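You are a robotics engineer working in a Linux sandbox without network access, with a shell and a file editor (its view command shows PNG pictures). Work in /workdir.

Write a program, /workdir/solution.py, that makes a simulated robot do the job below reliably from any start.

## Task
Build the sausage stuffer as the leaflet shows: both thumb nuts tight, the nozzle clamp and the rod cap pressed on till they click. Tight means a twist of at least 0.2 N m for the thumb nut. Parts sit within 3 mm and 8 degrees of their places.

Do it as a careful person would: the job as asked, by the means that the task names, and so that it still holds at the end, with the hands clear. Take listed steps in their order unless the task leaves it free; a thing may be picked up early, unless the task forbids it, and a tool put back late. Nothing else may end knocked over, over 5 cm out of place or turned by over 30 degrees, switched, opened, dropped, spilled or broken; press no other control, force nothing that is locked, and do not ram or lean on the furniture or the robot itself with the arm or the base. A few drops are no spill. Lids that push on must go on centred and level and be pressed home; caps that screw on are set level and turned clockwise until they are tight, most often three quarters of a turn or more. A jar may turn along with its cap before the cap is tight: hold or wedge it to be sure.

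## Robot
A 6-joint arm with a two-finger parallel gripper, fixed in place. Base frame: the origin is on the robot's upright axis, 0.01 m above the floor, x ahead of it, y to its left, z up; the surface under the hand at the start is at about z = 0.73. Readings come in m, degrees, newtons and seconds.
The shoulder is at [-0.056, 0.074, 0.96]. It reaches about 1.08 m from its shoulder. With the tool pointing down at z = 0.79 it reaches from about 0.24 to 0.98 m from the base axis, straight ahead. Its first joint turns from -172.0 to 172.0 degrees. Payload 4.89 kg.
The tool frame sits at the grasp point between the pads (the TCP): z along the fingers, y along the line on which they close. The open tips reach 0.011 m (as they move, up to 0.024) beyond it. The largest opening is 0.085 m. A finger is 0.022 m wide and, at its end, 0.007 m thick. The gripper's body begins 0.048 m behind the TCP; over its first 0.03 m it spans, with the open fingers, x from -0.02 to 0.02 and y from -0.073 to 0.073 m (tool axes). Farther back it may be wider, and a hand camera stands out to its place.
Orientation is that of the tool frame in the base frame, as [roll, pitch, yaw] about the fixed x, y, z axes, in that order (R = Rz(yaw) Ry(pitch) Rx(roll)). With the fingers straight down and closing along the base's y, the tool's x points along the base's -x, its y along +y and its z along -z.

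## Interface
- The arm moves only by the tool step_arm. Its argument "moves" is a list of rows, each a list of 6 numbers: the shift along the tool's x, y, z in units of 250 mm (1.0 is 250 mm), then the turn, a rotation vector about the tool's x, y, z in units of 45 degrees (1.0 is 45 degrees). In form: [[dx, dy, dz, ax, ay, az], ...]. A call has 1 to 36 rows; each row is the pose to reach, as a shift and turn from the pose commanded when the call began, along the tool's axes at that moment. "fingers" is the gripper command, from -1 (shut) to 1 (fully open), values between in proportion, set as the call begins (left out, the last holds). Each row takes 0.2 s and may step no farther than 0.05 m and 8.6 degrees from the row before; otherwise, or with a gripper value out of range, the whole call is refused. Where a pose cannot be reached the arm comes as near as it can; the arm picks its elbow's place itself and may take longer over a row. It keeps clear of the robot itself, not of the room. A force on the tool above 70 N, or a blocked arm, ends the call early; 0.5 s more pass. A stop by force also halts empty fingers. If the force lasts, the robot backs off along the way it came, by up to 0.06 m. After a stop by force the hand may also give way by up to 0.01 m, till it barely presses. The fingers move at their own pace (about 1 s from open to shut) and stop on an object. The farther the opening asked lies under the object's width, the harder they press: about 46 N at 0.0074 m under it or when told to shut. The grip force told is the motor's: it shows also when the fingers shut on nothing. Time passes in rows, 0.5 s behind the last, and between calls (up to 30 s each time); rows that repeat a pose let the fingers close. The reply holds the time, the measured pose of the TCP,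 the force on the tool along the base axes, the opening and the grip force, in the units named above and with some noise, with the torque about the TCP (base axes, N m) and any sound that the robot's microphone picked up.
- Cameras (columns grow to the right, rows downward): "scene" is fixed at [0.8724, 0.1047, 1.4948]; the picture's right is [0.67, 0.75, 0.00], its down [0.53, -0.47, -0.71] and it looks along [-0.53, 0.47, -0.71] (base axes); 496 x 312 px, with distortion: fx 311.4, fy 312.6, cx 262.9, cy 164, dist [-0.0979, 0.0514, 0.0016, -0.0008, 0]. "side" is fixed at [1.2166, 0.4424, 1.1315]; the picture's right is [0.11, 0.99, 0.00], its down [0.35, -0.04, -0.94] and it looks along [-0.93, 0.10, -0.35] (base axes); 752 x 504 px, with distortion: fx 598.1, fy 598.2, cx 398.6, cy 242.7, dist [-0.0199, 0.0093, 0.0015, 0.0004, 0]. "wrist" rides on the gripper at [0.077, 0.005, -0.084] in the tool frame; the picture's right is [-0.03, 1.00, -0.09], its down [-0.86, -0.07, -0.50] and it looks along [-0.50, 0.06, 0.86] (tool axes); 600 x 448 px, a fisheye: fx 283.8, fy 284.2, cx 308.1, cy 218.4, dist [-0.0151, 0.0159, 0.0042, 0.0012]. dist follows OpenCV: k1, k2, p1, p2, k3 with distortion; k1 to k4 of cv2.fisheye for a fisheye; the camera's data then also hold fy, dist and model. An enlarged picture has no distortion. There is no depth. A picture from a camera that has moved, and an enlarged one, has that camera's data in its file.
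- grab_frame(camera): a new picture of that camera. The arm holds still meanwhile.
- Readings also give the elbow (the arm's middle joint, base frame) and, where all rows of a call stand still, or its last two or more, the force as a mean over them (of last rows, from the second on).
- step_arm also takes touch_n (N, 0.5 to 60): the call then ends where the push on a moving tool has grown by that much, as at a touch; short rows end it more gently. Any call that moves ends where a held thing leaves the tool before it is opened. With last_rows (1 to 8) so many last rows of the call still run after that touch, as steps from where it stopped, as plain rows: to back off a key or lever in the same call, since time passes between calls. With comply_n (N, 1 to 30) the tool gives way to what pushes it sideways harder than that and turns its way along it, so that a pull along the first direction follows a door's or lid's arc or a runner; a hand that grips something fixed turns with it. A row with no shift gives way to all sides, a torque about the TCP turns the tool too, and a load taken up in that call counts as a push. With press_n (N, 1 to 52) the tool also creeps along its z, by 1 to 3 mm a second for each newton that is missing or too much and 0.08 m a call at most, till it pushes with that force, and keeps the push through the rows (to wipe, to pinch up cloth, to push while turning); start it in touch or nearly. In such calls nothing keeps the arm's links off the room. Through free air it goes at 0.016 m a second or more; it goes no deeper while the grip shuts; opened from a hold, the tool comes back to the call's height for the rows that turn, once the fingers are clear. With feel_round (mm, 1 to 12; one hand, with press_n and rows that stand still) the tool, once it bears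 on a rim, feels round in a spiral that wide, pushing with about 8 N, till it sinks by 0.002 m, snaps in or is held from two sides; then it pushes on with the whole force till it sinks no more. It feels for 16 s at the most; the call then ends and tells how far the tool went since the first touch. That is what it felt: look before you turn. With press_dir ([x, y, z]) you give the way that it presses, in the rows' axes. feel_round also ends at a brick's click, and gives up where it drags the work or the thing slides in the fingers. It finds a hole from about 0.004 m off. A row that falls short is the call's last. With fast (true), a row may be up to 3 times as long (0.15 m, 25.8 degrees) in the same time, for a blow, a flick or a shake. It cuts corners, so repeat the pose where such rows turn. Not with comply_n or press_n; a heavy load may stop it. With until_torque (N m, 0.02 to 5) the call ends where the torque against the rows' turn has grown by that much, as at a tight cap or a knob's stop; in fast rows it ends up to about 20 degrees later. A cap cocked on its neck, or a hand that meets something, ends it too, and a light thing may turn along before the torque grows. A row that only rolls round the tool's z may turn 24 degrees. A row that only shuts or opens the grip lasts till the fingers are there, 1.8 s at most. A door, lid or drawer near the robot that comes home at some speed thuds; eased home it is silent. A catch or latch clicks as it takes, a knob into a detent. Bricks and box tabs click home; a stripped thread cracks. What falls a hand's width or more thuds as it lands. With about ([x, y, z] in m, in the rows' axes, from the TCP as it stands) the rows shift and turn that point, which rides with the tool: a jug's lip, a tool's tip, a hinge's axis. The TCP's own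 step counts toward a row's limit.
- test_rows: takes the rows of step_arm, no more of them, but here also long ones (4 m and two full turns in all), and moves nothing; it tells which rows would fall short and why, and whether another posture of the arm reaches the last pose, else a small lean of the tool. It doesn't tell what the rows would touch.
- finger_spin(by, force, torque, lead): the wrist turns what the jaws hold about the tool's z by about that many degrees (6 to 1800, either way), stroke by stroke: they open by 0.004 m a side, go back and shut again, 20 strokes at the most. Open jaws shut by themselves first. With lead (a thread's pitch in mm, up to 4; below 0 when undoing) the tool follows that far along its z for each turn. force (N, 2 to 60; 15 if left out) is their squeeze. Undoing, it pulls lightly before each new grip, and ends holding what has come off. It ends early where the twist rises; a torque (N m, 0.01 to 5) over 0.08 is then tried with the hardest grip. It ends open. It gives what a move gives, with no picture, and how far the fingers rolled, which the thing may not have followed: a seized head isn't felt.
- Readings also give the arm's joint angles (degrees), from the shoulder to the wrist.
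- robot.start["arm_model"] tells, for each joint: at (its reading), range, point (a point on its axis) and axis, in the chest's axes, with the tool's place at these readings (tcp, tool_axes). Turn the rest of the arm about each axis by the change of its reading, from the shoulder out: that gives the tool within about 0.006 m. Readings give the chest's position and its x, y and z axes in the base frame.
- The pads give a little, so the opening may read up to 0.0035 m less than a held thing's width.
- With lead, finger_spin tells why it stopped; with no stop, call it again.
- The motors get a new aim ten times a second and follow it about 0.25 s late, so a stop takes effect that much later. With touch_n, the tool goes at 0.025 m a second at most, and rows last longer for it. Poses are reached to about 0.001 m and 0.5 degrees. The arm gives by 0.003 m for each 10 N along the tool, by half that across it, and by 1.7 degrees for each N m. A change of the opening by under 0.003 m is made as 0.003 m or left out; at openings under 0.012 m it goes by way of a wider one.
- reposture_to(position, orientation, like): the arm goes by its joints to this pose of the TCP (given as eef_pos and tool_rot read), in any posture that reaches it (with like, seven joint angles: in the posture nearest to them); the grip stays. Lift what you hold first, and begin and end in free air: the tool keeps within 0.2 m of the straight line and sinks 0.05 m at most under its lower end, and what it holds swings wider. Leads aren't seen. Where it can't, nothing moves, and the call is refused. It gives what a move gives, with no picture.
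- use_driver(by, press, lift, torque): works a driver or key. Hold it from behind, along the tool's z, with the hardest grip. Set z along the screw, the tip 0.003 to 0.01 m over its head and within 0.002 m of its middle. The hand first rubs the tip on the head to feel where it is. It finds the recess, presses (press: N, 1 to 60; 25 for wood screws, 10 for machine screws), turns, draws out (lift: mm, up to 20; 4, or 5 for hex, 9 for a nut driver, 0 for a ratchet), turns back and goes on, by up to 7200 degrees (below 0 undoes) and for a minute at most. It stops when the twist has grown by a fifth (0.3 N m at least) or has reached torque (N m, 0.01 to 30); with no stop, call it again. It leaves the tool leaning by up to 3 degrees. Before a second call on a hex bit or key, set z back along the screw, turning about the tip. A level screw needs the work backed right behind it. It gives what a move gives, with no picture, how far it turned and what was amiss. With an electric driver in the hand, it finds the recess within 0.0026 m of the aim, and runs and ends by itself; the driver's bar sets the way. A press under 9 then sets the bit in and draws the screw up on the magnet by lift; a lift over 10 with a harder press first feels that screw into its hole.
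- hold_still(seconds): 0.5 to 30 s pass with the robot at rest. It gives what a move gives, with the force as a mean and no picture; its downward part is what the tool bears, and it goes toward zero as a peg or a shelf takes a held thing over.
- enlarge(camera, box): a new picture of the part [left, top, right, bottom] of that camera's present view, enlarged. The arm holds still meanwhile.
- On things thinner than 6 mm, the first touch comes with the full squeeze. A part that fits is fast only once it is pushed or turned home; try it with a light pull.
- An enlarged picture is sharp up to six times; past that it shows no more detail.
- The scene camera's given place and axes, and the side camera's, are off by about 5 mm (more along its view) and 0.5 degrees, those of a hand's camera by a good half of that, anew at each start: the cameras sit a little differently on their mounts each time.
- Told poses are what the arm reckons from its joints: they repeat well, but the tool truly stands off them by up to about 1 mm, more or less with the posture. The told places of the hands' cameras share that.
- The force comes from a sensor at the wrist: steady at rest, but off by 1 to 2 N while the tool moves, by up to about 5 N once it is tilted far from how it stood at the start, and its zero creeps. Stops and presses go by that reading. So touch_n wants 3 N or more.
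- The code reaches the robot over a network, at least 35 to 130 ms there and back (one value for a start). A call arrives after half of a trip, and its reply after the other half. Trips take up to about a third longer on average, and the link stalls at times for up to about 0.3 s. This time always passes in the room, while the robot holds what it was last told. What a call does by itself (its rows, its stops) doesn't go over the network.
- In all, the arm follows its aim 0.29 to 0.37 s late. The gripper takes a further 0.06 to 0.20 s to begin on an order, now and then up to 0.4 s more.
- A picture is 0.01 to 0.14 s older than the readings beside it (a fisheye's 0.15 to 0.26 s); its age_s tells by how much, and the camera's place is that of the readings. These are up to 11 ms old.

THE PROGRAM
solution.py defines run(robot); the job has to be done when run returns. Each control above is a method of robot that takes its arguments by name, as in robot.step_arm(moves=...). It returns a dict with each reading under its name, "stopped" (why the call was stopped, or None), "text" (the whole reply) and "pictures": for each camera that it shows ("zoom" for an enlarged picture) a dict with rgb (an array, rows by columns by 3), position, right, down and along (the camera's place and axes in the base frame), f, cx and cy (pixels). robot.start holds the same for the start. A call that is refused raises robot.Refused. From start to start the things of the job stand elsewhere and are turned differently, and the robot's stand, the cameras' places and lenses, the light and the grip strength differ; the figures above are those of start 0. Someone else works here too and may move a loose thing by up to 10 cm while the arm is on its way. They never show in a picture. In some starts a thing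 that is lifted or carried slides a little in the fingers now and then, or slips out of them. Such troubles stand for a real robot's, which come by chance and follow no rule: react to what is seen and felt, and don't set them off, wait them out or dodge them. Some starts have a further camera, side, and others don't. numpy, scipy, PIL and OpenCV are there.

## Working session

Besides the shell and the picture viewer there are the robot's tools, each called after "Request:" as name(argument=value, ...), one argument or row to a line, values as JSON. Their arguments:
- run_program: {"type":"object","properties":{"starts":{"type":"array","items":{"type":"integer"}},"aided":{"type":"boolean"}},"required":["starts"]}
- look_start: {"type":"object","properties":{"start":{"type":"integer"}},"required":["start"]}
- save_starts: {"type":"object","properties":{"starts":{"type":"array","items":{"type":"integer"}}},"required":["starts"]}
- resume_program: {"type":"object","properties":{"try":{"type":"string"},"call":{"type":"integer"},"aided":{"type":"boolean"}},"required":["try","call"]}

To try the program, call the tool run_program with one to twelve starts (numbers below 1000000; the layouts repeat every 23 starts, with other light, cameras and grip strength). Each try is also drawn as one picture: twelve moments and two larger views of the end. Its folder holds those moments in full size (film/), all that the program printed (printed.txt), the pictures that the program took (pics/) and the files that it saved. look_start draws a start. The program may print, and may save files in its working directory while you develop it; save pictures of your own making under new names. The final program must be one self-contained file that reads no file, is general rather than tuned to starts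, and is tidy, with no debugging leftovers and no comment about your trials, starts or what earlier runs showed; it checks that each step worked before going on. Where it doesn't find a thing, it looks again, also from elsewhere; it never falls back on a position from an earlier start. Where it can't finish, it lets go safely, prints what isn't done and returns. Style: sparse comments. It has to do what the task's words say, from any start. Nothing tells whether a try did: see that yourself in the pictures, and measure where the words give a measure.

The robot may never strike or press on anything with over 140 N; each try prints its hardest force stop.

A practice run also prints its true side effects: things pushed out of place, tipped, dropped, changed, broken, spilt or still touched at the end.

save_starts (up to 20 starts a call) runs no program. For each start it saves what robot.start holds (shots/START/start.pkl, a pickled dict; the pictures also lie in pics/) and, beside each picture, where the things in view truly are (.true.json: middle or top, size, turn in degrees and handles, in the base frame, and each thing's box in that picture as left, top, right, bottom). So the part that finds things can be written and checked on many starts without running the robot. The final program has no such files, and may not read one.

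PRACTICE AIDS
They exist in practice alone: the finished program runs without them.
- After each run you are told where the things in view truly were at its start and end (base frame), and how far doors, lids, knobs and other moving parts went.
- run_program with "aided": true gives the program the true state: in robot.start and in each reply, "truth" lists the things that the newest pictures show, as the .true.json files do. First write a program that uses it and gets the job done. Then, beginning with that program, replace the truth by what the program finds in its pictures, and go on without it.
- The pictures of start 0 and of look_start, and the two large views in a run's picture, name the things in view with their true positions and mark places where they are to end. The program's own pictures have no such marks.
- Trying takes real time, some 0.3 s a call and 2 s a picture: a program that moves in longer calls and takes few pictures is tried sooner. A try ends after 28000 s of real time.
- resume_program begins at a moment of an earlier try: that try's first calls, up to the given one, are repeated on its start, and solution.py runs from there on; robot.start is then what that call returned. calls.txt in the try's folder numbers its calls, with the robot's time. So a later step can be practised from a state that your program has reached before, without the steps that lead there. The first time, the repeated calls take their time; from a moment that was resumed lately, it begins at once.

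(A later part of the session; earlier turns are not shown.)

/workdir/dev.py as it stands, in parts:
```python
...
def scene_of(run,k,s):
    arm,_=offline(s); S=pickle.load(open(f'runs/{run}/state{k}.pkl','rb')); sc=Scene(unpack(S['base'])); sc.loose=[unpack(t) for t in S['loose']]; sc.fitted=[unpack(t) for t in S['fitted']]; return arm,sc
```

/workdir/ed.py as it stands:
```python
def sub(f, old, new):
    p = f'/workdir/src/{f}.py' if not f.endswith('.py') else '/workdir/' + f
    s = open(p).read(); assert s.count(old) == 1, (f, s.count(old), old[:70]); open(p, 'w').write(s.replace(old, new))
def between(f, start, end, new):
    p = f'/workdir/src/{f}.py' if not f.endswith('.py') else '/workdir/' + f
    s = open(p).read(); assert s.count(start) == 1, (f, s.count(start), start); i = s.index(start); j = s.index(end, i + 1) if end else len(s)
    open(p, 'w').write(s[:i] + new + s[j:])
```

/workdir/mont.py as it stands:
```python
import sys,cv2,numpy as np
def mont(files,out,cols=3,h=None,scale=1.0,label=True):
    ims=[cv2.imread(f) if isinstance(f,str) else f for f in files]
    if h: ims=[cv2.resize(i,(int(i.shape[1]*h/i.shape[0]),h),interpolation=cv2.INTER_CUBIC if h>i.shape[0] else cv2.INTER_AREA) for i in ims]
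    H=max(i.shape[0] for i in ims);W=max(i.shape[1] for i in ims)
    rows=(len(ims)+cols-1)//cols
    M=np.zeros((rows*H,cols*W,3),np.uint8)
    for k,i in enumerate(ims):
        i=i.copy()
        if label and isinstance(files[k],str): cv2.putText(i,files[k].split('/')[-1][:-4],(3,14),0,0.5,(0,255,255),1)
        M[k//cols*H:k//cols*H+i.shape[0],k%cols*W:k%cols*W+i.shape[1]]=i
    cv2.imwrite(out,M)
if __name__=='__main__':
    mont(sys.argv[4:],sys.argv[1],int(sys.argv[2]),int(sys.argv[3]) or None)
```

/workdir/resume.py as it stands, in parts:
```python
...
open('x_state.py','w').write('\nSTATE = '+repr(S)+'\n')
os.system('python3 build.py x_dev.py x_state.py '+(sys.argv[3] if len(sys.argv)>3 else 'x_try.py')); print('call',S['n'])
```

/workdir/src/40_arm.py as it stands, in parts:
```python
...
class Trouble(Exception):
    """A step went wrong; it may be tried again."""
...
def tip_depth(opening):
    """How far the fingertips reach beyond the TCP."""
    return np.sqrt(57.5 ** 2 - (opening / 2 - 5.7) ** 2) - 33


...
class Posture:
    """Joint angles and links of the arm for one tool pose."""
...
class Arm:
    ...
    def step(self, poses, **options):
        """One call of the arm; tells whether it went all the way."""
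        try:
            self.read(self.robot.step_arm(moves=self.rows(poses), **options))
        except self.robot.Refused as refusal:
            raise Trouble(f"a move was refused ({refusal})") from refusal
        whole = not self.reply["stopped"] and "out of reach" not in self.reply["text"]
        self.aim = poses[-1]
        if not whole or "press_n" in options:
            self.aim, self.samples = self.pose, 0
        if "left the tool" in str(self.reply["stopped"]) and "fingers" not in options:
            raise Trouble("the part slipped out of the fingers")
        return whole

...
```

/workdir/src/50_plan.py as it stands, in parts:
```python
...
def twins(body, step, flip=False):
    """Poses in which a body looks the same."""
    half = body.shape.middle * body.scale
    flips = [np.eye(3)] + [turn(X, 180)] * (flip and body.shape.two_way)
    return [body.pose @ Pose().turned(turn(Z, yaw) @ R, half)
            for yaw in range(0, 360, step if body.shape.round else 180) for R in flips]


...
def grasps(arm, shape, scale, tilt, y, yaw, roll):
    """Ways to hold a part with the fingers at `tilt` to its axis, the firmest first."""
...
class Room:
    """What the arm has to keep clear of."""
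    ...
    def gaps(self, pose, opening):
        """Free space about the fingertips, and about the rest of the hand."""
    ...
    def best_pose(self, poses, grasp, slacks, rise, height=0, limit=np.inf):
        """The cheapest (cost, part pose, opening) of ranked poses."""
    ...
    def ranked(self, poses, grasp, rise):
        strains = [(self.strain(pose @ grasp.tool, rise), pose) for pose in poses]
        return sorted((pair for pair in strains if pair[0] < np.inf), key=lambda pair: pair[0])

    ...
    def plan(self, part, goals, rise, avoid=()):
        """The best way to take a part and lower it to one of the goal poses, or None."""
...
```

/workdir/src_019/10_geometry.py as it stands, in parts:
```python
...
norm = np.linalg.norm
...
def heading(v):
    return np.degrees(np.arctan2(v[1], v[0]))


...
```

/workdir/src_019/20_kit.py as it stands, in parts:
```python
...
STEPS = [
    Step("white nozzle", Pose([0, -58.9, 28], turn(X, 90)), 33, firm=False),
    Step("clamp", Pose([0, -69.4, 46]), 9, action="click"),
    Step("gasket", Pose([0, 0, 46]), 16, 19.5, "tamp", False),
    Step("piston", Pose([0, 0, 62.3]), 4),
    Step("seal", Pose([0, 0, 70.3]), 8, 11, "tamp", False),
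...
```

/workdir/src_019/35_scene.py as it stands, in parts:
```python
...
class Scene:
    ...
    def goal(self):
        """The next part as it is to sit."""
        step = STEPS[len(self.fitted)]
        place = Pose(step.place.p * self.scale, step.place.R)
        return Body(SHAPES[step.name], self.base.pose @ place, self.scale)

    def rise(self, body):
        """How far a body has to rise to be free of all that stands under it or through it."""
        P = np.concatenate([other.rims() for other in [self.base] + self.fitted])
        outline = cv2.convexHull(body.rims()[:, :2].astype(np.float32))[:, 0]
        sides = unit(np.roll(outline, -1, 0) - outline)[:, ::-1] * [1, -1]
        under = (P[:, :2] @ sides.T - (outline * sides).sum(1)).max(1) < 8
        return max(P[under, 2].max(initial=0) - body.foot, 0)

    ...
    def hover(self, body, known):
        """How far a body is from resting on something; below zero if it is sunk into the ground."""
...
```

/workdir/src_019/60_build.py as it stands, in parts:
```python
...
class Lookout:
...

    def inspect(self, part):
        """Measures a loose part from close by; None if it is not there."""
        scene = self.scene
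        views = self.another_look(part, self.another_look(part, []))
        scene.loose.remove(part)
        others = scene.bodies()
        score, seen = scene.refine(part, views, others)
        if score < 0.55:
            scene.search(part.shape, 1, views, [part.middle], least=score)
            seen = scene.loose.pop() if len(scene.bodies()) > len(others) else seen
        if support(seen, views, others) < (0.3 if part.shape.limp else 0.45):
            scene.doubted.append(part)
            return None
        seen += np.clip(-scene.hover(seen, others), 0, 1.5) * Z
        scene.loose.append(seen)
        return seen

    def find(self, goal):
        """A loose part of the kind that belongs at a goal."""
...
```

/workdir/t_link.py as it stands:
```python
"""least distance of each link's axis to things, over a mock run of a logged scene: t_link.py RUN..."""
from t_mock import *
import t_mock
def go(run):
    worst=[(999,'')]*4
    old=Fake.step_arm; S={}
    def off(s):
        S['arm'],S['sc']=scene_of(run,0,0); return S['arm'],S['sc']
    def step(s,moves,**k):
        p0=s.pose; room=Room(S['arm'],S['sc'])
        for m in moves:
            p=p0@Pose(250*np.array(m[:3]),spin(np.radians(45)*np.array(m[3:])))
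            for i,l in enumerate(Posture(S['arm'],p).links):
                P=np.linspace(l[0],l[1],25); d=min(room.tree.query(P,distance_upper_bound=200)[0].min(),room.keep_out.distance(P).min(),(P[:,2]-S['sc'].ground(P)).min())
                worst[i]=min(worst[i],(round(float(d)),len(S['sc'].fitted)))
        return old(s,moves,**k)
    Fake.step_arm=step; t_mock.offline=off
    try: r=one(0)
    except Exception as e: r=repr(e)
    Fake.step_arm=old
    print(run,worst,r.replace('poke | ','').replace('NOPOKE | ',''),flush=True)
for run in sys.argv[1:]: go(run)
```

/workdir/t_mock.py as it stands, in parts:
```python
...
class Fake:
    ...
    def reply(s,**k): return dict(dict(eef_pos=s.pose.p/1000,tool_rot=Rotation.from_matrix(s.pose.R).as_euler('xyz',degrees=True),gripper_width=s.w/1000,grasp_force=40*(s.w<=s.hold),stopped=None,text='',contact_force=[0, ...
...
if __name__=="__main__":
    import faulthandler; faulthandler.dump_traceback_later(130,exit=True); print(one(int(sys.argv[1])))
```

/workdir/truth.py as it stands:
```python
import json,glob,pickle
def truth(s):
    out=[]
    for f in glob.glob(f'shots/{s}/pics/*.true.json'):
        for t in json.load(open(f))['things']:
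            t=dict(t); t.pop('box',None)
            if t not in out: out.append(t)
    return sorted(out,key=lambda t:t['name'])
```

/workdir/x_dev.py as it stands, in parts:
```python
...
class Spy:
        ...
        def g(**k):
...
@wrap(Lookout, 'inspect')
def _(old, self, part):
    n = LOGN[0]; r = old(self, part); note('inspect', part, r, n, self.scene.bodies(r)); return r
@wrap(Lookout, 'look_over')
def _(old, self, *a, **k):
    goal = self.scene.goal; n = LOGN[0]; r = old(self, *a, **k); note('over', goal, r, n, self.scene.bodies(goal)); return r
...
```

```bash
cd /workdir && cat src/10_geometry.py src/30_vision.py
```

```text
"""Builds the sausage stuffer. Lengths are in mm, angles in degrees, forces in N."""
from collections import namedtuple
from functools import cache
from itertools import chain, islice, product

import cv2
import numpy as np
from scipy.spatial import cKDTree
from scipy.spatial.transform import Rotation

X, Y, Z = np.eye(3)
LIFT = 0.08
norm = np.linalg.norm


# ---------------------------------------------------------------- geometry

def unit(v):
    v = np.asarray(v, float)
    return v / (norm(v, axis=-1, keepdims=True) + 1e-12)


def spin(vector):
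    """Rotation matrix of a rotation vector in radians."""
    return cv2.Rodrigues(np.asarray(vector, float))[0]


def turn(axis, degrees):
    return spin(unit(axis) * np.radians(degrees))


def turn_vector(R):
    return Rotation.from_matrix(R).as_rotvec(degrees=True)


def angle(a, b):
    return np.degrees(np.arccos(np.clip(unit(a) @ unit(b), -1, 1)))


def swing(a, b):
    """The least rotation that takes direction a to direction b."""
    axis = np.cross(a, b)
    if norm(axis) < 1e-9:
        axis = np.cross(a, X if abs(a[0]) < 0.9 else Y)
    return turn(axis, angle(a, b))


def heading(v):
    return np.degrees(np.arctan2(v[1], v[0]))


def spread(a, b, step):
    """Points at the middles of equal pieces of the line from a to b."""
    n = max(1, int(round(norm(b - a) / step)))
    return a + ((np.arange(n) + 0.5) / n)[:, None] * (b - a)


def spokes(radius, step):
    a = np.linspace(0, 2 * np.pi, max(10, int(2 * np.pi * radius / step)), endpoint=False)
    return np.stack([np.cos(a), np.sin(a), 0 * a], 1)


class Pose:
    def __init__(self, p=(0, 0, 0), R=None):
        self.p = np.array(p, float)
        self.R = np.eye(3) if R is None else R

    def __matmul__(self, other):
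        if isinstance(other, Pose):
            return Pose(self.p + self.R @ other.p, self.R @ other.R)
        return np.asarray(other, float) @ self.R.T + self.p

    def __add__(self, shift):
        return Pose(self.p + shift, self.R)

    @property
    def inv(self):
        return Pose(-self.p @ self.R, self.R.T)

    @property
    def axis(self):
        return self.R[:, 2]

    def turned(self, R, about):
        return Pose(about + R @ (self.p - about), R @ self.R)

    def toward(self, other, share):
        rotation = np.radians(turn_vector(self.R.T @ other.R))
        return Pose(self.p + share * (other.p - self.p), self.R @ spin(share * rotation))

    def gap(self, other):
        return norm(other.p - self.p), norm(turn_vector(self.R.T @ other.R))


class Lathe:
    """Solid of revolution; corners (r, z[, chamfer]) run counter-clockwise. At z = soft it has no crease."""

    def __init__(self, corners, x=0, y=0, soft=np.inf):
        self.at, self.soft = Pose([x, y, 0]), soft
        plain = np.array([c[:2] for c in corners], float)
        cut = []
        for i, c in enumerate(corners):
            if not any(c[2:]):
                cut.append(plain[i])
            else:
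                cut += [plain[i] + c[2] * unit(plain[j % len(plain)] - plain[i]) for j in (i - 1, i + 1)]
        self.plain, self.cut = plain, np.array(cut)

    def outline(self, eye, step, fine):
        """Edge points, their tangents, small steps off the surface, and which lie on the silhouette."""
        v = self.cut if fine else self.plain
        d = unit(np.roll(v, -1, 0) - v)
        normals = np.stack([d[:, 1], -d[:, 0]], 1)
        far, bearing = np.hypot(eye[0], eye[1]), np.arctan2(eye[1], eye[0])
        for i, (r, z) in enumerate(v):
            if r <= 0:
                continue
            out = spokes(r, step)
            sight = np.stack([out @ eye - r, np.full(len(out), eye[2] - z)], 1)
            before, after = sight @ normals[i - 1] > 0, sight @ normals[i] > 0
            seen = before ^ after if abs(z - self.soft) < 0.01 else before | after
            out, mid = out[seen], LIFT * unit(normals[i - 1] + normals[i])
            yield r * out + z * Z, out[:, [1, 0, 2]] * [-1, 1, 0], mid[0] * out + mid[1] * Z, (before ^ after)[seen]
            (nr, nz), (r2, z2) = normals[i], v[(i + 1) % len(v)]
            offset = nr * r - nz * (eye[2] - z)
            if nr > 0.3 and z2 - z > 1.5 and abs(offset) < nr * far:
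                for a in bearing + np.arccos(offset / (nr * far)) * np.array([-1, 1]):
                    out = np.array([np.cos(a), np.sin(a), 0])
                    P = spread(r * out + z * Z, r2 * out + z2 * Z, step / max(0.2, far / norm(eye - z * Z)))
                    ones = np.ones((len(P), 1))
                    yield P, ones * (d[i, 0] * out + d[i, 1] * Z), ones * LIFT * out, ones[:, 0] > 0

    def blocks(self, P, D, fine=False):
        """Which of the lines from P to P + D cross the surface."""
        a = self.cut if fine else self.plain
        b = np.roll(a, -1, 0)
        flat = np.abs(a[:, 1] - b[:, 1]) < 1e-6
        side = ~flat & (a[:, 0] + b[:, 0] > 0)
        pp, pd, dd = ((u[:, :2] * w[:, :2]).sum(1)[:, None] for u, w in ((P, P), (P, D), (D, D)))
        pz, dz = P[:, 2:], D[:, 2:] + 1e-9
        t = (a[flat, 1] - pz) / dz
        r2 = pp + t * (2 * pd + t * dd)
        hit = ((t > 0) & (t < 1) & ((r2 - a[flat, 0] ** 2) * (r2 - b[flat, 0] ** 2) < 0)).any(1)
        a, b = a[side], b[side]
        k = (b[:, 0] - a[:, 0]) / (b[:, 1] - a[:, 1])
        r0, r1 = a[:, 0] + k * (pz - a[:, 1]), k * dz
        qa, qb = dd - r1 * r1 + 1e-9, pd - r0 * r1
        disc = qb * qb - qa * (pp - r0 * r0)
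        root = np.sqrt(np.maximum(disc, 0))
        for t in ((-qb - root) / qa, (-qb + root) / qa):
            z = pz + t * dz
            hit |= ((disc > 0) & (t > 0) & (t < 1) & ((z - a[:, 1]) * (z - b[:, 1]) < 0)).any(1)
        return hit

    def skin(self, step):
        """Surface points and their normals."""
        for a, b in zip(self.plain, np.roll(self.plain, -1, 0)):
            d = unit(b - a)
            for r, z in spread(a, b, step) if a[0] + b[0] > 0 else ():
                out = spokes(r, step)
                yield r * out + z * Z, d[1] * out - d[0] * Z

    def corners(self):
        (r, top), bottom = self.plain.max(0), self.plain[:, 1].min()
        return np.array([[-r, -r, bottom], [r, r, top]])

    def rims(self, step):
        return [r * spokes(r, step) + z * Z for r, z in self.plain if r > 0]

    def distance(self, P):
        q = np.column_stack([norm(P[:, :2], axis=1), P[:, 2]])[:, None] - self.plain
        d = np.roll(self.plain, -1, 0) - self.plain
        t = np.clip((q * d).sum(2) / (d * d).sum(1), 0, 1)
        gaps = norm(q - t[..., None] * d, axis=2)[:, 2 * self.plain[:, 0] + d[:, 0] > 0].min(1)
        t = q[..., 1] / (d[:, 1] + 1e-9)
        return np.where(((t > 0) & (t < 1) & (q[..., 0] < t * d[:, 0])).sum(1) % 2, -gaps, gaps)


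class Block:
    """Box with rounded edges and upright holes (x, radius) along its middle line."""

    def __init__(self, xs, ys, zs, rounding=0.0, holes=(), at=None):
        self.at = at or Pose()
        self.lo, self.hi = np.sort(np.array([xs, ys, zs], float)).T
        self.rounding, self.holes = rounding, holes

    def edges(self):
        for k in range(3):
            i, j = (k + 1) % 3, (k + 2) % 3
            for si in (-1, 1):
                for sj in (-1, 1):
                    m, n, t = si * np.eye(3)[i], sj * np.eye(3)[j], np.eye(3)[k]
                    mid, half = (self.lo + self.hi) / 2, (self.hi - self.lo) / 2
                    yield mid + half * (m + n - t), mid + half * (m + n + t), m, n

    def outline(self, eye, step, fine):
        for a, b, m, n in self.edges():
            first, second = (eye - a) @ m > 0, (eye - a) @ n > 0
            if first or second:
                t = unit(b - a)
                P = spread(a, b, step / max(0.2, np.sqrt(1 - (t @ unit(eye - a)) ** 2)))
                ones = np.ones((len(P), 1))
                out = unit(np.cross(t, eye - a) if first != second else m + n)
                inset = self.rounding * (m + n - out * np.sign(out @ (m + n)))
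                yield P - inset, ones * t, ones * (inset + LIFT * (m + n)), np.full(len(P), first != second)
        for z, up in ((self.lo[2], -1), (self.hi[2], 1)):
            for x, r in self.holes if (eye[2] - z) * up > 0 else ():
                out = spokes(r, step)
                yield r * out + [x, 0, z], out[:, [1, 0, 2]] * [-1, 1, 0], 0 * out + LIFT * up * Z, out[:, 2] == 0

    def blocks(self, P, D, fine=False):
        a, b = (self.lo - P) / (D + 1e-9), (self.hi - P) / (D + 1e-9)
        near, far = np.minimum(a, b).max(1), np.maximum(a, b).min(1)
        return (near < far) & (far > 0) & (near < 1)

    def skin(self, step):
        for k in range(3):
            i, j = (k + 1) % 3, (k + 2) % 3
            u, v = np.meshgrid(*(spread(self.lo[[m]], self.hi[[m]], step) for m in (i, j)))
            for level, sign in ((self.lo[k], -1), (self.hi[k], 1)):
                P = np.zeros((u.size, 3))
                P[:, i], P[:, j], P[:, k] = u.ravel(), v.ravel(), level
                for x, r in self.holes:
                    P = P[np.hypot(P[:, 0] - x, P[:, 1]) > r]
                yield P, 0 * P + sign * np.eye(3)[k]

    def corners(self):
        return np.array(list(product(*zip(self.lo, self.hi))))

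    def rims(self, step):
        return [np.linspace(a, b, int(norm(b - a) / step) + 2) for a, b, _, _ in self.edges()]

    def distance(self, P):
        q = np.maximum(self.lo - P, P - self.hi)
        return norm(np.maximum(q, 0), axis=1) + np.minimum(q.max(1), 0)


Grip = namedtuple("Grip", "low high width x y yaw roll", defaults=(0, 0, 0, 0))


class Shape:
    """Solids that make up one thing. Its grips close along their own y, to `squeeze` under their width."""

    def __init__(self, solids, colour="any", grips=(), two_way=False, limp=False, squeeze=np.inf):
        self.solids, self.colour, self.grips = solids, colour, grips
        self.two_way, self.limp, self.squeeze = two_way, limp, squeeze
        self.round = len(solids) == 1 and isinstance(solids[0], Lathe)
        self.corners = box = np.concatenate([s.at @ s.corners() for s in solids])
        self.size, self.middle = np.ptp(box, axis=0), (box.min(0) + box.max(0)) / 2
        self.extent = np.hypot(*self.size[::2]) / 2

    @cache
    def skin(self, step):
        pieces = [(s.at @ P, N @ s.at.R.T) for s in self.solids for P, N in s.skin(step)]
        return [np.concatenate(c) for c in zip(*pieces)]

    @cache
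    def rims(self, step):
        return np.concatenate([s.at @ P for s in self.solids for P in s.rims(step)])


class Body:
    """A shape at a pose and a scale."""

    def __init__(self, shape, pose, scale=1.0):
        self.shape, self.pose, self.scale = shape, pose, scale
        self.size, self.middle, self.extent = scale * shape.size, self.world(shape.middle), scale * shape.extent

    def moved(self, pose):
        return Body(self.shape, pose, self.scale)

    def __add__(self, shift):
        return self.moved(self.pose + shift)

    def local(self, P):
        return (self.pose.inv @ P) / self.scale

    def world(self, P):
        return self.pose @ (np.asarray(P, float) * self.scale)

    def hides(self, P, eye, fine=False):
        hidden = np.zeros(len(P), bool)
        P, eye = self.local(P), self.local(eye)
        for s in self.shape.solids:
            hidden |= s.blocks(s.at.inv @ P, (eye - P) @ s.at.R, fine)
        return hidden

    def outline(self, eye, step, fine=True):
        pieces = [(s.at @ P, T @ s.at.R.T, N @ s.at.R.T, rim) for s in self.shape.solids
                  for P, T, N, rim in s.outline(s.at.inv @ self.local(eye), step, fine)]
        P, T, N, rim = (np.concatenate(c) for c in zip(*pieces))
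        seen = ~self.hides(self.world(P + N), eye, fine)
        return self.world(P[seen]), T[seen] @ self.pose.R.T, rim[seen]

    def skin(self, step):
        P, N = self.shape.skin(step)
        return self.world(P), N @ self.pose.R.T

    def rims(self, step=2.0):
        return self.world(self.shape.rims(step))

    def cloud(self, step=6.0):
        return np.concatenate([self.rims(step / 2), self.skin(step)[0]])

    @property
    def foot(self):
        return self.rims()[:, 2].min()

    @property
    def top(self):
        return self.rims()[:, 2].max()

    def distance(self, P):
        P = self.local(P)
        return self.scale * np.min([s.distance(s.at.inv @ P) for s in self.shape.solids], axis=0)


def hidden(P, eye, bodies):
    """Which points lie behind one of the bodies."""
    behind = np.zeros(len(P), bool)
    if len(P) and bodies:
        ahead = np.array([body.middle for body in bodies]) - eye
        aside = (ahead ** 2).sum(1) - (unit(P - eye) @ ahead.T).max(0) ** 2
        for body, miss in zip(bodies, aside):
            if 4 * miss < body.size @ body.size:
                behind |= body.hides(P, eye)
    return behind


# ---------------------------------------------------------------- pictures

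class View:
    """A picture with its camera; `mount` corrects the camera's told pose."""

    def __init__(self, data, mount=None, white=150.0):
        self.data, self.rgb, self.white, self.screens = data, data["rgb"], white, []
        u, _, vt = np.linalg.svd(np.column_stack([data["right"], data["down"], data["along"]]))
        self.told = Pose(1000 * np.asarray(data["position"]), u @ vt)
        self.pose, self.stand = self.told @ (mount or Pose()), tuple(self.told.p // 20)
        self.focus = np.array([data["f"], data.get("fy", data["f"])])
        self.centre = np.array([data["cx"], data["cy"]]) - 0.5
        self.size = np.array(self.rgb.shape[1::-1])
        self.maps = {}

    def project(self, P):
        x, y, z = np.moveaxis(self.pose.inv @ P, -1, 0)
        k, model = self.data.get("dist"), self.data.get("model")
        if model == "fisheye":
            r = np.hypot(x, y) + 1e-9
            t = np.arctan2(r, z)
            t = t * (1 + k[0] * t ** 2 + k[1] * t ** 4 + k[2] * t ** 6 + k[3] * t ** 8)
            u, v = x / r * t, y / r * t
        else:
            u, v = x / np.maximum(z, 1e-3), y / np.maximum(z, 1e-3)
            if k is not None:
                r2 = np.minimum(u * u + v * v, 2)
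                g = 1 + k[0] * r2 + k[1] * r2 ** 2 + k[4] * r2 ** 3
                u, v = (u * g + 2 * k[2] * u * v + k[3] * (r2 + 2 * u * u),
                        v * g + 2 * k[3] * u * v + k[2] * (r2 + 2 * v * v))
        return np.stack([u, v], -1) * self.focus + self.centre

    def inside(self, uv, margin=0):
        return ((uv >= margin) & (uv <= self.size - 1 - margin)).all(-1)

    def sees(self, P, others=()):
        seen = self.inside(self.project(P), 3)
        seen[seen] = ~hidden(P[seen], self.pose.p, self.screens + list(others))
        return seen

    def grain(self, p):
        """Millimetres per pixel at a point."""
        across = unit(np.cross(p - self.pose.p, self.pose.R[:, 1]))
        return 1 / max(norm(self.project(p + across) - self.project(p)), 1e-3)

    def sample(self, uv):
        uv = uv.astype(np.float32)
        return cv2.remap(self.rgb, uv[..., 0], uv[..., 1], cv2.INTER_LINEAR,
                         borderMode=cv2.BORDER_REPLICATE).astype(np.float32)

    def edge_maps(self, slack):
        """For eight directions: the strongest edge of that direction within `slack` pixels."""
        if "edges" not in self.maps:
            image = cv2.GaussianBlur(self.rgb.astype(np.float32), (0, 0), 0.8)
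            gx, gy = (hue_weighted(cv2.Sobel(image, -1, *d) / 4, image) for d in ((1, 0), (0, 1)))
            xx, yy, xy = (gx * gx).sum(2), (gy * gy).sum(2), (gx * gy).sum(2)
            power = np.sqrt(np.hypot(xx - yy, 2 * xy))
            power = np.maximum(power - 0.8 * cv2.blur(np.minimum(power, 0.15), (9, 9)), 0)
            self.maps["edges"] = ((255 * edge_strength(1.4 * power)).astype(np.uint8),
                                  (np.arctan2(2 * xy, xx - yy) / np.pi * 64 % 128).astype(np.uint8))
        if slack not in self.maps:
            strength, direction = self.maps["edges"]
            kernel = cv2.getStructuringElement(cv2.MORPH_ELLIPSE, (2 * slack + 1,) * 2)
            off = np.abs((np.arange(129) + 0.5 - 16 * np.arange(8)[:, None] + 64) % 128 - 64)
            shares = np.clip(2.2 - off / 8, 0, 1).astype(np.float32)
            near = (cv2.dilate((strength * share[direction]).astype(np.uint8), kernel) for share in shares)
            self.maps[slack] = np.stack([cv2.blur(m, (slack | 1,) * 2)[::2, ::2] for m in near])
        return self.maps[slack]

    def colour_map(self, colour):
        if colour not in self.maps:
            small = cv2.blur(self.rgb, (3, 3))[::2, ::2]
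            self.maps[colour] = (255 * looks(colour, small / self.white)).astype(np.uint8)[None]
        return self.maps[colour]

    def gather(self, maps, layers, P, shifts):
        """Sum of half-size maps under the points P, and how many were in the picture, for each shift."""
        K = np.array([[self.focus[0], 0, self.centre[0] + 1], [0, self.focus[1], self.centre[1] + 1], [0, 0, 2]])
        a, b = ((self.pose.inv @ P) @ K.T).astype(np.float32), (shifts @ self.pose.R @ K.T).astype(np.float32)
        depth = np.maximum(a[:, 2, None] + b[:, 2], 1)
        u, v = (((a[:, k, None] + b[:, k]) / depth).astype(np.int32) for k in (0, 1))
        _, rows, columns = maps.shape
        inside = (u >= 0) & (u < columns) & (v >= 0) & (v < rows)
        index = (v * columns + u) * inside
        if "open" not in self.maps:
            mask = np.ones((rows, columns), np.uint8)
            for body in self.screens:
                for solid in body.shape.solids:
                    corners = self.project(body.world(solid.at @ solid.corners())) / 2
                    cv2.fillConvexPoly(mask, cv2.convexHull(np.clip(corners, -9999, 9999).astype(np.int32)), 0)
            self.maps["open"] = mask.ravel() > 0
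        inside &= self.maps["open"][index]
        return (maps.ravel()[index + (layers * rows * columns)[:, None]] * inside).sum(0) / 255, inside.sum(0)


def hue_weighted(change, level):
    """A relative colour change; hue counts for more than brightness, which shadows alter."""
    change = change / (level + 30)
    grey = change.mean(-1, keepdims=True)
    return 0.58 * grey + 1.4 * (change - grey)


def edge_strength(contrast):
    return contrast ** 2 / (contrast ** 2 + 0.1 ** 2)


def ramp(x, zero, one):
    return np.clip((x - zero) / (one - zero), 0, 1)


HUES = {"red": (3, 12), "orange": (25, 9), "yellow": (48, 14), "green": (118, 20), "blue": (222, 18)}


def looks(colour, rgb):
    """How far pixels have a named colour; white is (1, 1, 1)."""
    hue, saturation, value = np.moveaxis(cv2.cvtColor(rgb.astype(np.float32), cv2.COLOR_RGB2HSV), -1, 0)
    if colour == "black":
        return ramp(value, 0.6, 0.38) * ramp(saturation * value, 0.17, 0.08)
    if colour == "pale":
        return ramp(value, 0.35, 0.55) * ramp(saturation, 0.3, 0.17)
    if colour == "wood":
        return ramp(value, 0.35, 0.55) * ramp(abs(saturation - 0.48), 0.35, 0.2) * ramp(abs(hue - 38), 30, 18)
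    if colour == "any":
        return 0.9 + 0 * value
    middle, width = HUES[colour]
    strong = ramp(saturation, 0.45, 0.65) if middle < 90 else ramp(saturation, 0.2, 0.4)
    return ramp(abs((hue - middle + 180) % 360 - 180), width + 9, width) * strong * ramp(value, 0.05, 0.15)


def match_edges(view, P, T, reach):
    """Looks for an edge across each outline point: direction, offset in mm, and strength."""
    across = unit(np.cross(P - view.pose.p, T))
    uv = view.project(P)
    tangent = unit(view.project(P + 0.1 * T) - uv)
    normal = tangent[:, ::-1] * [-1, 1]
    per_mm = ((view.project(P + 0.1 * across) - uv) * normal).sum(1) * 10
    pixels = reach * np.median(np.abs(per_mm))
    stride = max(1.0, pixels / 20)
    count = int(np.ceil(pixels / stride)) + 3
    steps = np.arange(-count, count + 1) * stride
    line = uv[:, None] + steps[:, None] * normal[:, None]
    strips = view.sample(np.concatenate([line + k * tangent[:, None] for k in (-3, -1.5, 0, 1.5, 3)], 1))
    profile = strips.reshape(len(P), 5, -1, 3).mean(1)
    change = profile[:, 2:] - profile[:, :-2]
    sharp = norm(change, axis=2)
    contrast = norm(hue_weighted(change, (profile[:, 2:] + profile[:, :-2]) / 2), axis=2)[:, 1:-1]
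    left, mid, right = sharp[:, :-2], sharp[:, 1:-1], sharp[:, 2:]
    peak = (mid >= left) & (mid > right)
    offset = (steps[2:-2] + stride * 0.5 * (right - left) / np.maximum(2 * mid - left - right, 1e-6)) / per_mm[:, None]
    strength = np.where(peak, edge_strength(contrast), 0)
    pull = strength * np.exp(-0.5 * np.minimum(offset / (0.6 * reach), 9) ** 2)
    best = np.arange(len(P)), pull.argmax(1)
    return across, np.clip(offset[best], -3 * reach, 3 * reach), strength[best]


def edge_evidence(body, view, reach, others):
    """Visible outline points with the edges found across them, or None."""
    grain = view.grain(body.pose.p)
    P, T, rim = body.outline(view.pose.p, max(3 * grain, body.extent / 30), fine=reach <= 1.5)
    seen = view.sees(P, others)
    if seen.sum() < 8:
        return None
    reach = max(reach, 1.5 * grain)
    across, offset, strength = match_edges(view, P[seen], T[seen], reach)
    return P[seen], across, offset, strength, np.where(rim[seen], 1, 0.5), grain, reach


def fit(body, views, reaches=(3, 2, 1.2, 0.7, 0.5), others=(), shift=10.0, tilt=20.0, yaw=20.0, grow=0.0,
        mount=None):
    """Moves a body onto its edges in the views.

    shift, tilt, yaw and grow say how far it may be off. With `mount`, the
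    camera's seat on its bracket is found too, and returned beside the body.
    """
    free = mount is not None
    doubt = np.array([*np.broadcast_to(shift, 3), *np.radians([tilt, tilt, yaw]), grow,
                      3 * free, 3 * free, 6 * free, *[0.01 * free] * 3, *[0.15] * (3 * len(views))]) + 1e-7
    total = np.zeros(len(doubt))
    for reach in reaches:
        doubt[13:] = 0.15 + free * max(reach - 2, 0)
        A, b = np.diag(doubt ** -2), -total / doubt ** 2
        pivot = body.middle
        for i, view in enumerate(views):
            own = np.r_[:13, 13 + 3 * i:16 + 3 * i]
            if free:
                view.pose = view.told @ mount
            evidence = edge_evidence(body.moved(body.pose + total[own[13:]]), view, reach, others)
            if evidence is None:
                continue
            P, g, offset, strength, worth, grain, within = evidence
            J = np.column_stack([g, np.cross(P - pivot, g), ((P - body.pose.p) * g).sum(1), -g @ view.pose.R,
                                 -np.cross(P - view.pose.p, g) @ view.pose.R, g])
            w = strength * worth / (1 + (2.5 * offset / within) ** 2) / (0.1 + grain ** 2 + (0.5 * reach) ** 2)
            A[np.ix_(own, own)] += J.T @ (J * w[:, None])
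            b[own] += J.T @ (w * offset)
        x = np.linalg.solve(A, b)
        total += x
        body = Body(body.shape, body.pose.turned(spin(x[3:6]), pivot) + x[:3], body.scale * (1 + x[6]))
        if free:
            mount = mount @ Pose(x[7:10], spin(x[10:13]))
    return (body, mount) if free else body


def support(body, views, others=()):
    """The share of a body's outline that lies on sharp edges."""
    found = total = 0
    for view in views:
        evidence = edge_evidence(body, view, 0.6, others)
        if evidence is not None:
            _, _, offset, strength, worth, grain, _ = evidence
            found += (worth * strength * np.exp(-0.5 * offset ** 2 / (0.06 + 0.6 * grain ** 2))).sum()
            total += worth.sum()
    return found / (total + 3)


def facing(body, eye, count):
    """About `count` surface points that the eye sees."""
    P, N = body.skin(body.shape.extent / 8)
    share = np.maximum((unit(eye - P) * N).sum(1) - 0.2, 0) * ~body.hides(P + LIFT * N, eye)
    return P[np.searchsorted(np.cumsum(share), (np.arange(count) + 0.5) / count * share.sum())]


def tint(body, views, others=()):
    """How far a body shows its colour."""
    found = []
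    for view in views:
        P = facing(body, view.pose.p, 40)
        P = P[view.sees(P, others)]
        if len(P):
            found += list(looks(body.shape.colour, view.sample(view.project(P)[None]) / view.white)[0])
    return sum(found) / (len(found) + 1)


def merit(body, views, others=()):
    return support(body, views, others) * (0.3 + 0.7 * min(1, 1.2 * tint(body, views, others)))


def views_of(P, views):
    """For each stand, the views that it takes to see some points."""
    shown, chosen = {}, []
    for seen, view in sorted(((view.inside(view.project(P)), view) for view in views), key=lambda pair: -pair[0].sum()):
        if (seen & ~shown.get(view.stand, np.False_)).mean() > 0.1:
            shown[view.stand] = seen | shown.get(view.stand, False)
            chosen.append(view)
    return chosen


def scan(body, views, shifts, slack):
    """How well a body suits the views at each of many shifts."""
    scores, live = np.zeros(len(shifts)), np.arange(len(shifts))
    P, N = body.skin(body.shape.extent / 8)
    for count, least in ((4, 0.2), (16, 0.3)):
        inner = (P - 1.3 * N)[((np.arange(count) + 0.5) / count * len(P)).astype(int)]
        found, seen = np.sum([view.gather(view.colour_map(body.shape.colour), np.zeros(count, int), inner, shifts[live])
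                              for view in views], axis=0) / count
        scores[live] = found / (seen + 0.1)
        scores[scores < least] = 0
        live = np.flatnonzero(scores)
        if not len(live):
            return scores
    edges = np.zeros((2, len(live)))
    for view in views:
        P, T, _ = body.outline(view.pose.p, body.extent / 5, fine=False)
        du, dv = (view.project(P + T) - view.project(P)).T
        layers = np.round(np.arctan2(du, -dv) / np.pi * 8).astype(int) % 8
        wanted = slack / view.grain(body.middle)
        pixels = min((2, 3, 5, 8, 13), key=lambda n: abs(n - wanted))
        edges += np.divide(view.gather(view.edge_maps(pixels), layers, P, shifts[live]), len(P))
    scores[live] = edges[0] / (edges[1] + 0.3) * (0.2 + 0.8 * scores[live])
    return scores


def grid(half, step):
    u, v = np.meshgrid(*[np.arange(-half, half + 0.01, step)] * 2)
    return np.column_stack([u.ravel(), v.ravel(), 0 * u.ravel()])
```

```bash
cd /workdir && export OMP_NUM_THREADS=1 OPENBLAS_NUM_THREADS=1; python3 - <<'E'
from ed import *
sub('60_build', "    def inspect(self, part):\n", "    def inspect(self, part, again=True):\n")
sub('60_build', """        scene.loose.append(seen)
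        return seen

    def find(""", """        scene.loose.append(seen)
        return self.inspect(seen, False) if again and norm(seen.middle - part.middle) > 10 else seen

    def find(""")
sub('x_dev.py', """def _(old, self, part):
    n = LOGN[0]; r = old(self, part);""", """def _(old, self, part, *a):
    n = LOGN[0]; r = old(self, part, *a);""")
sub('40_arm', """        self.aim = poses[-1]
        if not whole""", """        has_leant = "leant on" in self.reply["text"] and poses[-1].p[2] < self.aim.p[2] - 1
        self.aim = poses[-1]
        if has_leant:
            raise Trouble("the arm touched something")
        if not whole""")
sub('t_link.py', "for run in sys.argv[1:]: go(run)", "import faulthandler\nfor run in sys.argv[1:]: faulthandler.dump_traceback_later(150,exit=True); go(run)")
E
(python3 t_link.py 019_start{8,11,14,15} > a1.txt 2>&1 &  python3 t_link.py 019_start{10,19,17} > a2.txt 2>&1; wait); cat a1.txt a2.txt | cut -c1-420
```

```text
019_start8 [(79, 5), (70, 6), (92, 2), (147, 4)] 0: white 5.0 | clamp 4.9 | gaske 4.6 | pisto 2.1 | seal 13.0 | disc 7.2 | barre 7.8 | sleev 4.2 | sleev 4.7 | yoke 4.8 | bush 4.3 | washe 6.0 | washe 6.0 | nut 3.1 | nut 2.9 | buffe 3.8 | palm  3.6 | cap 3.3 | blue  2.8 | yello 2.4 calls 487 rows 3547 66s
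019_start11 [(72, 9), (80, 9), (85, 9), (119, 4)] 0: white 5.6 | clamp 7.8 | gaske 4.5 | pisto 2.3 | seal 14.1 | disc 7.1 | barre 6.9 | sleev 4.2 | sleev 4.2 | yoke 4.8 | bush 4.3 | washe 6.1 | washe 5.7 | nut 2.9 | nut 3.9 | buffe 3.7 | palm  3.7 | cap 3.9 | blue  2.6 | yello 2.3 calls 491 rows 3656 62s
019_start14 [(66, 6), (56, 6), (74, 3), (90, 2)] 0: white 6.9 | clamp 3.2 | gaske 4.4 | pisto 8.3 | seal 11.3 | disc 7.2 | barre 7.1 | sleev 4.0 | sleev 4.1 | yoke 5.2 | bush 4.5 | washe 5.5 | washe 5.6 | nut 3.0 | nut 3.0 | buffe 3.4 | palm  3.8 | cap 3.3 | blue  2.6 | yello 2.9 calls 493 rows 3673 57s
019_start15 [(73, 4), (62, 4), (76, 4), (85, 4)] 0: white 4.8 | blue  2.1 | clamp 12.0 | gaske 4.5 | pisto 2.2 | seal 13.1 | disc 7.9 | barre 7.0 | sleev 4.2 | sleev 4.2 | yoke 5.5 | bush 4.6 | washe 6.0 | washe 5.9 | nut 2.8 | nut 3.3 | buffe 3.8 | palm  3.6 | cap 3.3 | blue  2.5 | yello 2.3 calls 500 rows 3731 64s
019_start10 [(78, 2), (67, 2), (79, 2), (86, 2)] 0: white 6.5 | clamp 3.1 | gaske 4.6 | pisto 2.7 | seal 11.7 | disc 6.5 | barre 7.1 | sleev 4.0 | sleev 4.1 | yoke 5.0 | bush 4.4 | washe 5.6 | washe 5.6 | nut 2.7 | nut 4.3 | buffe 3.5 | palm  3.8 | cap 3.3 | blue  2.5 | yello 2.3 calls 483 rows 3585 57s
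019_start19 [(67, 6), (57, 6), (89, 4), (123, 4)] 0: white 4.9 | clamp 3.5 | gaske 4.6 | pisto 2.3 | seal 13.0 | disc 7.0 | barre 7.1 | sleev 4.3 | sleev 4.3 | yoke 5.0 | bush 4.3 | washe 5.9 | washe 5.9 | nut 2.7 | nut 2.7 | buffe 4.0 | palm  3.6 | cap 3.3 | blue  2.6 | yello 2.5 calls 484 rows 3562 62s
Timeout (0:02:30)!
Thread 0x00007f9a31ab3780 (most recent call first):
  File "/workdir/src/50_plan.py", line 82 in link_gap
  File "/workdir/src/50_plan.py", line 98 in strain
  File "/workdir/src/50_plan.py", line 126 in ranked
  File "/workdir/src/50_plan.py", line 152 in plan
  File "/workdir/src/60_build.py", line 363 in restage
  File "/workdir/src/60_build.py", line 384 in make_way
  File "/workdir/src/60_build.py", line 419 in place
  File "/workdir/src/60_build.py", line 517 in fit_part
  File "/workdir/t_mock.py", line 32 in one
  File "/workdir/t_link.py", line 18 in go
  File "/workdir/t_link.py", line 23 in <module>
```

```bash
cd /workdir && export OMP_NUM_THREADS=1 OPENBLAS_NUM_THREADS=1; grep PLAN runs/019_start17/log.txt | cut -c1-80; timeout 280 python3 - <<'E'
from dev import *
for k in range(20):
    arm,sc=scene_of('019_start17',k,0); st=STEPS[k]; goal=sc.goal
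    part=min([b for b in sc.loose if b.shape is goal.shape],key=lambda b:norm(b.middle-goal.middle))
    t=time.time(); p=Room(arm,sc,part).plan(part,[g+st.drop*sc.scale*Z for g in twins(goal,15,True)],sc.rise(goal)+24)
    print(k,st.name,p and round(p.cost,1),round(time.time()-t,1),end=' | ',flush=True)
E
```

```text
PLAN white nozzle c4.9 g2.1 tilt -50 tip [-13.3    0.    56.35] w 21.6 op 16 0.3
PLAN clamp c5.0 g3.9 tilt 0 tip [0. 0. 3.] w 53.0 op 16 2.0s
PLAN gasket c4.4 g4.2 tilt 0 tip [  0.   -41.88  -0.36] w 7.8 op 16 8.2s
PLAN piston c2.3 g2.1 tilt 10 tip [  2.75   0.   104.  ] w 11.8 op 16 0.2s
PLAN seal c11.6 g5.2 tilt -50 tip [-8.02 32.66  8.23] w 10.3 op 16 7.0s
PLAN disc c6.9 g3.4 tilt 40 tip [ 6.93  0.   12.21] w 25.5 op 16 3.9s
PLAN barrel c7.2 g3.4 tilt 50 tip [ 8.55 39.92 89.07] w 4.7 op 16 6.6s
PLAN sleeve c4.0 g2.1 tilt 0 tip [ 0.    0.   43.02] w 18.6 op 16 4.4s
PLAN sleeve c9.6 g3.2 tilt 60 tip [ 3.46  0.   60.24] w 18.6 op 16 2.1s
PLAN yoke c4.8 g4.0 tilt 20 tip [-11.56   0.     3.13] w 35.3 op 16 2.5s
PLAN bush c4.4 g3.3 tilt 0 tip [ 0.    0.   12.85] w 31.4 op 16 4.6s
PLAN washer c5.7 g5.2 tilt 10 tip [ 0.8   0.   -2.98] w 21.6 op 16 1.3s
PLAN washer c5.7 g5.2 tilt 0 tip [ 0.    0.   -4.81] w 21.6 op 16 1.0s
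PLAN nut c3.1 g2.7 tilt 0 tip [0.   0.   4.43] w 28.9 op 16 0.4s
PLAN nut c3.0 g2.8 tilt 10 tip [1.56 0.   6.25] w 28.9 op 16 0.4s
PLAN buffer c3.5 g2.9 tilt 0 tip [0.   0.   3.98] w 27.5 op 16 2.3s
PLAN palm grip c3.6 g3.3 tilt 0 tip [0.   0.   1.41] w 54.9 op 16 0.4s
PLAN cap c4.2 g3.2 tilt 10 tip [1.58 0.   3.85] w 19.6 op 16 0.7s
PLAN blue nozzle c2.5 g2.3 tilt 0 tip [ 0.    0.   62.22] w 27.5 op 16 0.6s
PLAN yellow nozzle c2.3 g2.3 tilt 0 tip [ 0.    0.   62.22] w 15.7 op 16 0.4s
0 white nozzle 4.9 0.4 | 1 clamp 5.0 1.2 | 2 gasket 4.4 2.2 | 3 piston 2.3 0.2 | 4 seal 11.8 3.4 | 5 disc 6.9 2.9 | 6 barrel 7.2 4.8 | 7 sleeve 4.0 3.1 | 8 sleeve None 2.0 | 9 yoke 5.0 2.5 | 10 bush 4.4 2.7 | 11 washer 5.5 1.2 | 12 washer 5.6 1.2 | 13 nut 3.0 0.3 | 14 nut 3.0 0.4 | 15 buffer 3.5 2.4 | 16 palm grip 3.6 0.5 | 17 cap 3.9 0.6 | 18 blue nozzle 2.5 0.7 | 19 yellow nozzle 2.3 0.4 | 
```

```bash
cd /workdir; export OMP_NUM_THREADS=1 OPENBLAS_NUM_THREADS=1; cat > t.py <<'E'
from dev import *
k=8
arm,sc=scene_of('019_start17',k,0); st=STEPS[k]; goal=sc.goal
part=[b for b in sc.loose if b.shape is goal.shape][0]
print(part.middle,part.pose.axis,heading(part.middle-arm.origin),norm((part.middle-arm.origin)[:2]),sc.hover(part,[]))
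room=Room(arm,sc,part); picks=twins(part,15); goals=twins(goal,15,True); rise=sc.rise(goal)+24
for tilt in range(-180,180,10):
    o=grasps(arm,part.shape,part.scale,tilt,0,0,0)
    if not o: continue
    s=room.ranked(picks,o[0],0)
    if not s: continue
    e=room.ranked(goals,o[0],rise)
    print(tilt,len(o),len(s),round(s[0][0],1),len(e),e and round(e[0][0],1),[(g.bite,round(float(room.best_pose(s,g,[16,8],0,40)[0]),1),round(float(room.best_pose(e,g,[7],rise)[0]),1)) for g in o[:4]])
E
timeout 250 python3 t.py
```

```text
[928.3  531.19 757.51] [-1.    0.08 -0.  ] 31.45774315974854 1017.6751551665308 -0.5432087590874062
-90 31 2 3.1 0 [] [(30, inf, inf), (22, inf, inf), (16, inf, inf), (12, inf, inf)]
-80 28 2 1.3 0 [] [(30, inf, inf), (22, inf, inf), (16, inf, inf), (30, inf, inf)]
-70 23 3 0.9 5 4.6 [(30, inf, 4.8), (22, inf, 4.7), (16, inf, 4.7), (30, inf, 4.8)]
-60 22 4 0.8 12 2.6 [(30, inf, 3.3), (22, inf, 3.0), (30, inf, 2.6), (22, inf, 2.6)]
-50 20 3 1.1 13 1.7 [(30, inf, 3.3), (22, inf, 2.7), (30, inf, 2.0), (22, inf, 2.0)]
50 20 3 1.4 15 1.6 [(30, inf, 3.2), (22, inf, 2.5), (30, inf, 1.8), (22, inf, 1.8)]
60 22 4 1.1 14 2.3 [(30, inf, 3.0), (22, inf, 2.7), (30, inf, 2.3), (22, inf, 2.3)]
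70 23 3 1.2 5 4.3 [(30, inf, 4.6), (22, inf, 4.5), (16, inf, 4.5), (30, inf, 4.5)]
80 28 2 1.6 0 [] [(30, inf, inf), (22, inf, inf), (16, inf, inf), (30, inf, inf)]
90 31 2 3.4 0 [] [(30, inf, inf), (22, inf, inf), (16, inf, inf), (12, inf, inf)]
```

```bash
cd /workdir && export OMP_NUM_THREADS=1 OPENBLAS_NUM_THREADS=1; cat > t.py <<'E'
from dev import *
k=8
arm,sc=scene_of('019_start17',k,0); st=STEPS[k]; goal=sc.goal
part=[b for b in sc.loose if b.shape is goal.shape][0]
room=Room(arm,sc,part); picks=twins(part,15); goals=twins(goal,15,True); rise=sc.rise(goal)+24
for tilt in (-70,-60,60,70):
    o=grasps(arm,part.shape,part.scale,tilt,0,0,0)
    s=room.ranked(picks,o[0],0)
    print(tilt,[(round(c,1),round(float((p@o[0].tool).R[2,1]),2)) for c,p in s])
    for g in o:
        r=[(np.round([room.gaps(p@g.tool,w) for w in (g.width,g.width+8)],1).min(0).tolist(),round(float(Posture(arm,p@g.tool).margin))) for c,p in s]
        if max(min(x[0]) for x in r)>-2: print('   ',g.bite,round(g.cost,1),(g.tool@[0,0,tip_depth(g.width)]).round(1),r)
E
timeout 250 python3 t.py
```

```text
-70 [(np.float64(0.9), 0.5), (np.float64(1.1), 0.26), (np.float64(1.6), 0.71)]
-60 [(np.float64(0.8), 0.26), (np.float64(1.2), 0.5), (np.float64(1.8), 0.0), (np.float64(3.3), 0.71)]
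    30 3.2 [-3.5  0.  52.2] [([-5.0, 11.9], 23), ([-9.2, -1.1], 32), ([-0.2, 7.4], 6), ([-12.7, -19.9], 35)]
    22 3.2 [-3.5  0.  60.2] [([-5.0, 11.9], 26), ([-9.2, -1.4], 34), ([-0.2, 7.3], 10), ([-12.7, -19.9], 38)]
    45 3.5 [-3.5  0.  37.2] [([-5.0, 20.7], 18), ([-9.2, 7.5], 27), ([-0.2, 7.2], -5), ([-12.6, -12.4], 31)]
    16 3.7 [-4.6  0.  66.2] [([-6.1, 10.8], 27), ([-10.2, -2.4], 36), ([-1.3, 19.3], 13), ([-13.5, -20.7], 39)]
60 [(np.float64(1.1), -0.26), (np.float64(1.4), -0.5), (np.float64(2.1), -0.0), (np.float64(3.5), -0.71)]
    30 3.2 [ 3.5  0.  52.2] [([-5.0, 11.9], 23), ([-9.2, -1.1], 28), ([-0.2, 20.4], 6), ([-12.7, -19.9], 35)]
    22 3.2 [ 3.5  0.  60.2] [([-5.0, 11.9], 23), ([-9.2, -1.4], 28), ([-0.2, 15.3], 10), ([-12.7, -19.9], 36)]
    45 3.5 [ 3.5  0.  37.2] [([-5.0, 20.7], 18), ([-9.2, 7.5], 27), ([-0.2, 25.3], -5), ([-12.6, -12.4], 31)]
    16 3.7 [ 4.6  0.  66.2] [([-6.1, 10.8], 23), ([-10.2, -2.4], 29), ([-1.3, 19.3], 13), ([-13.5, -20.7], 36)]
70 [(np.float64(1.2), -0.5), (np.float64(1.3), -0.26), (np.float64(1.8), -0.71)]
```

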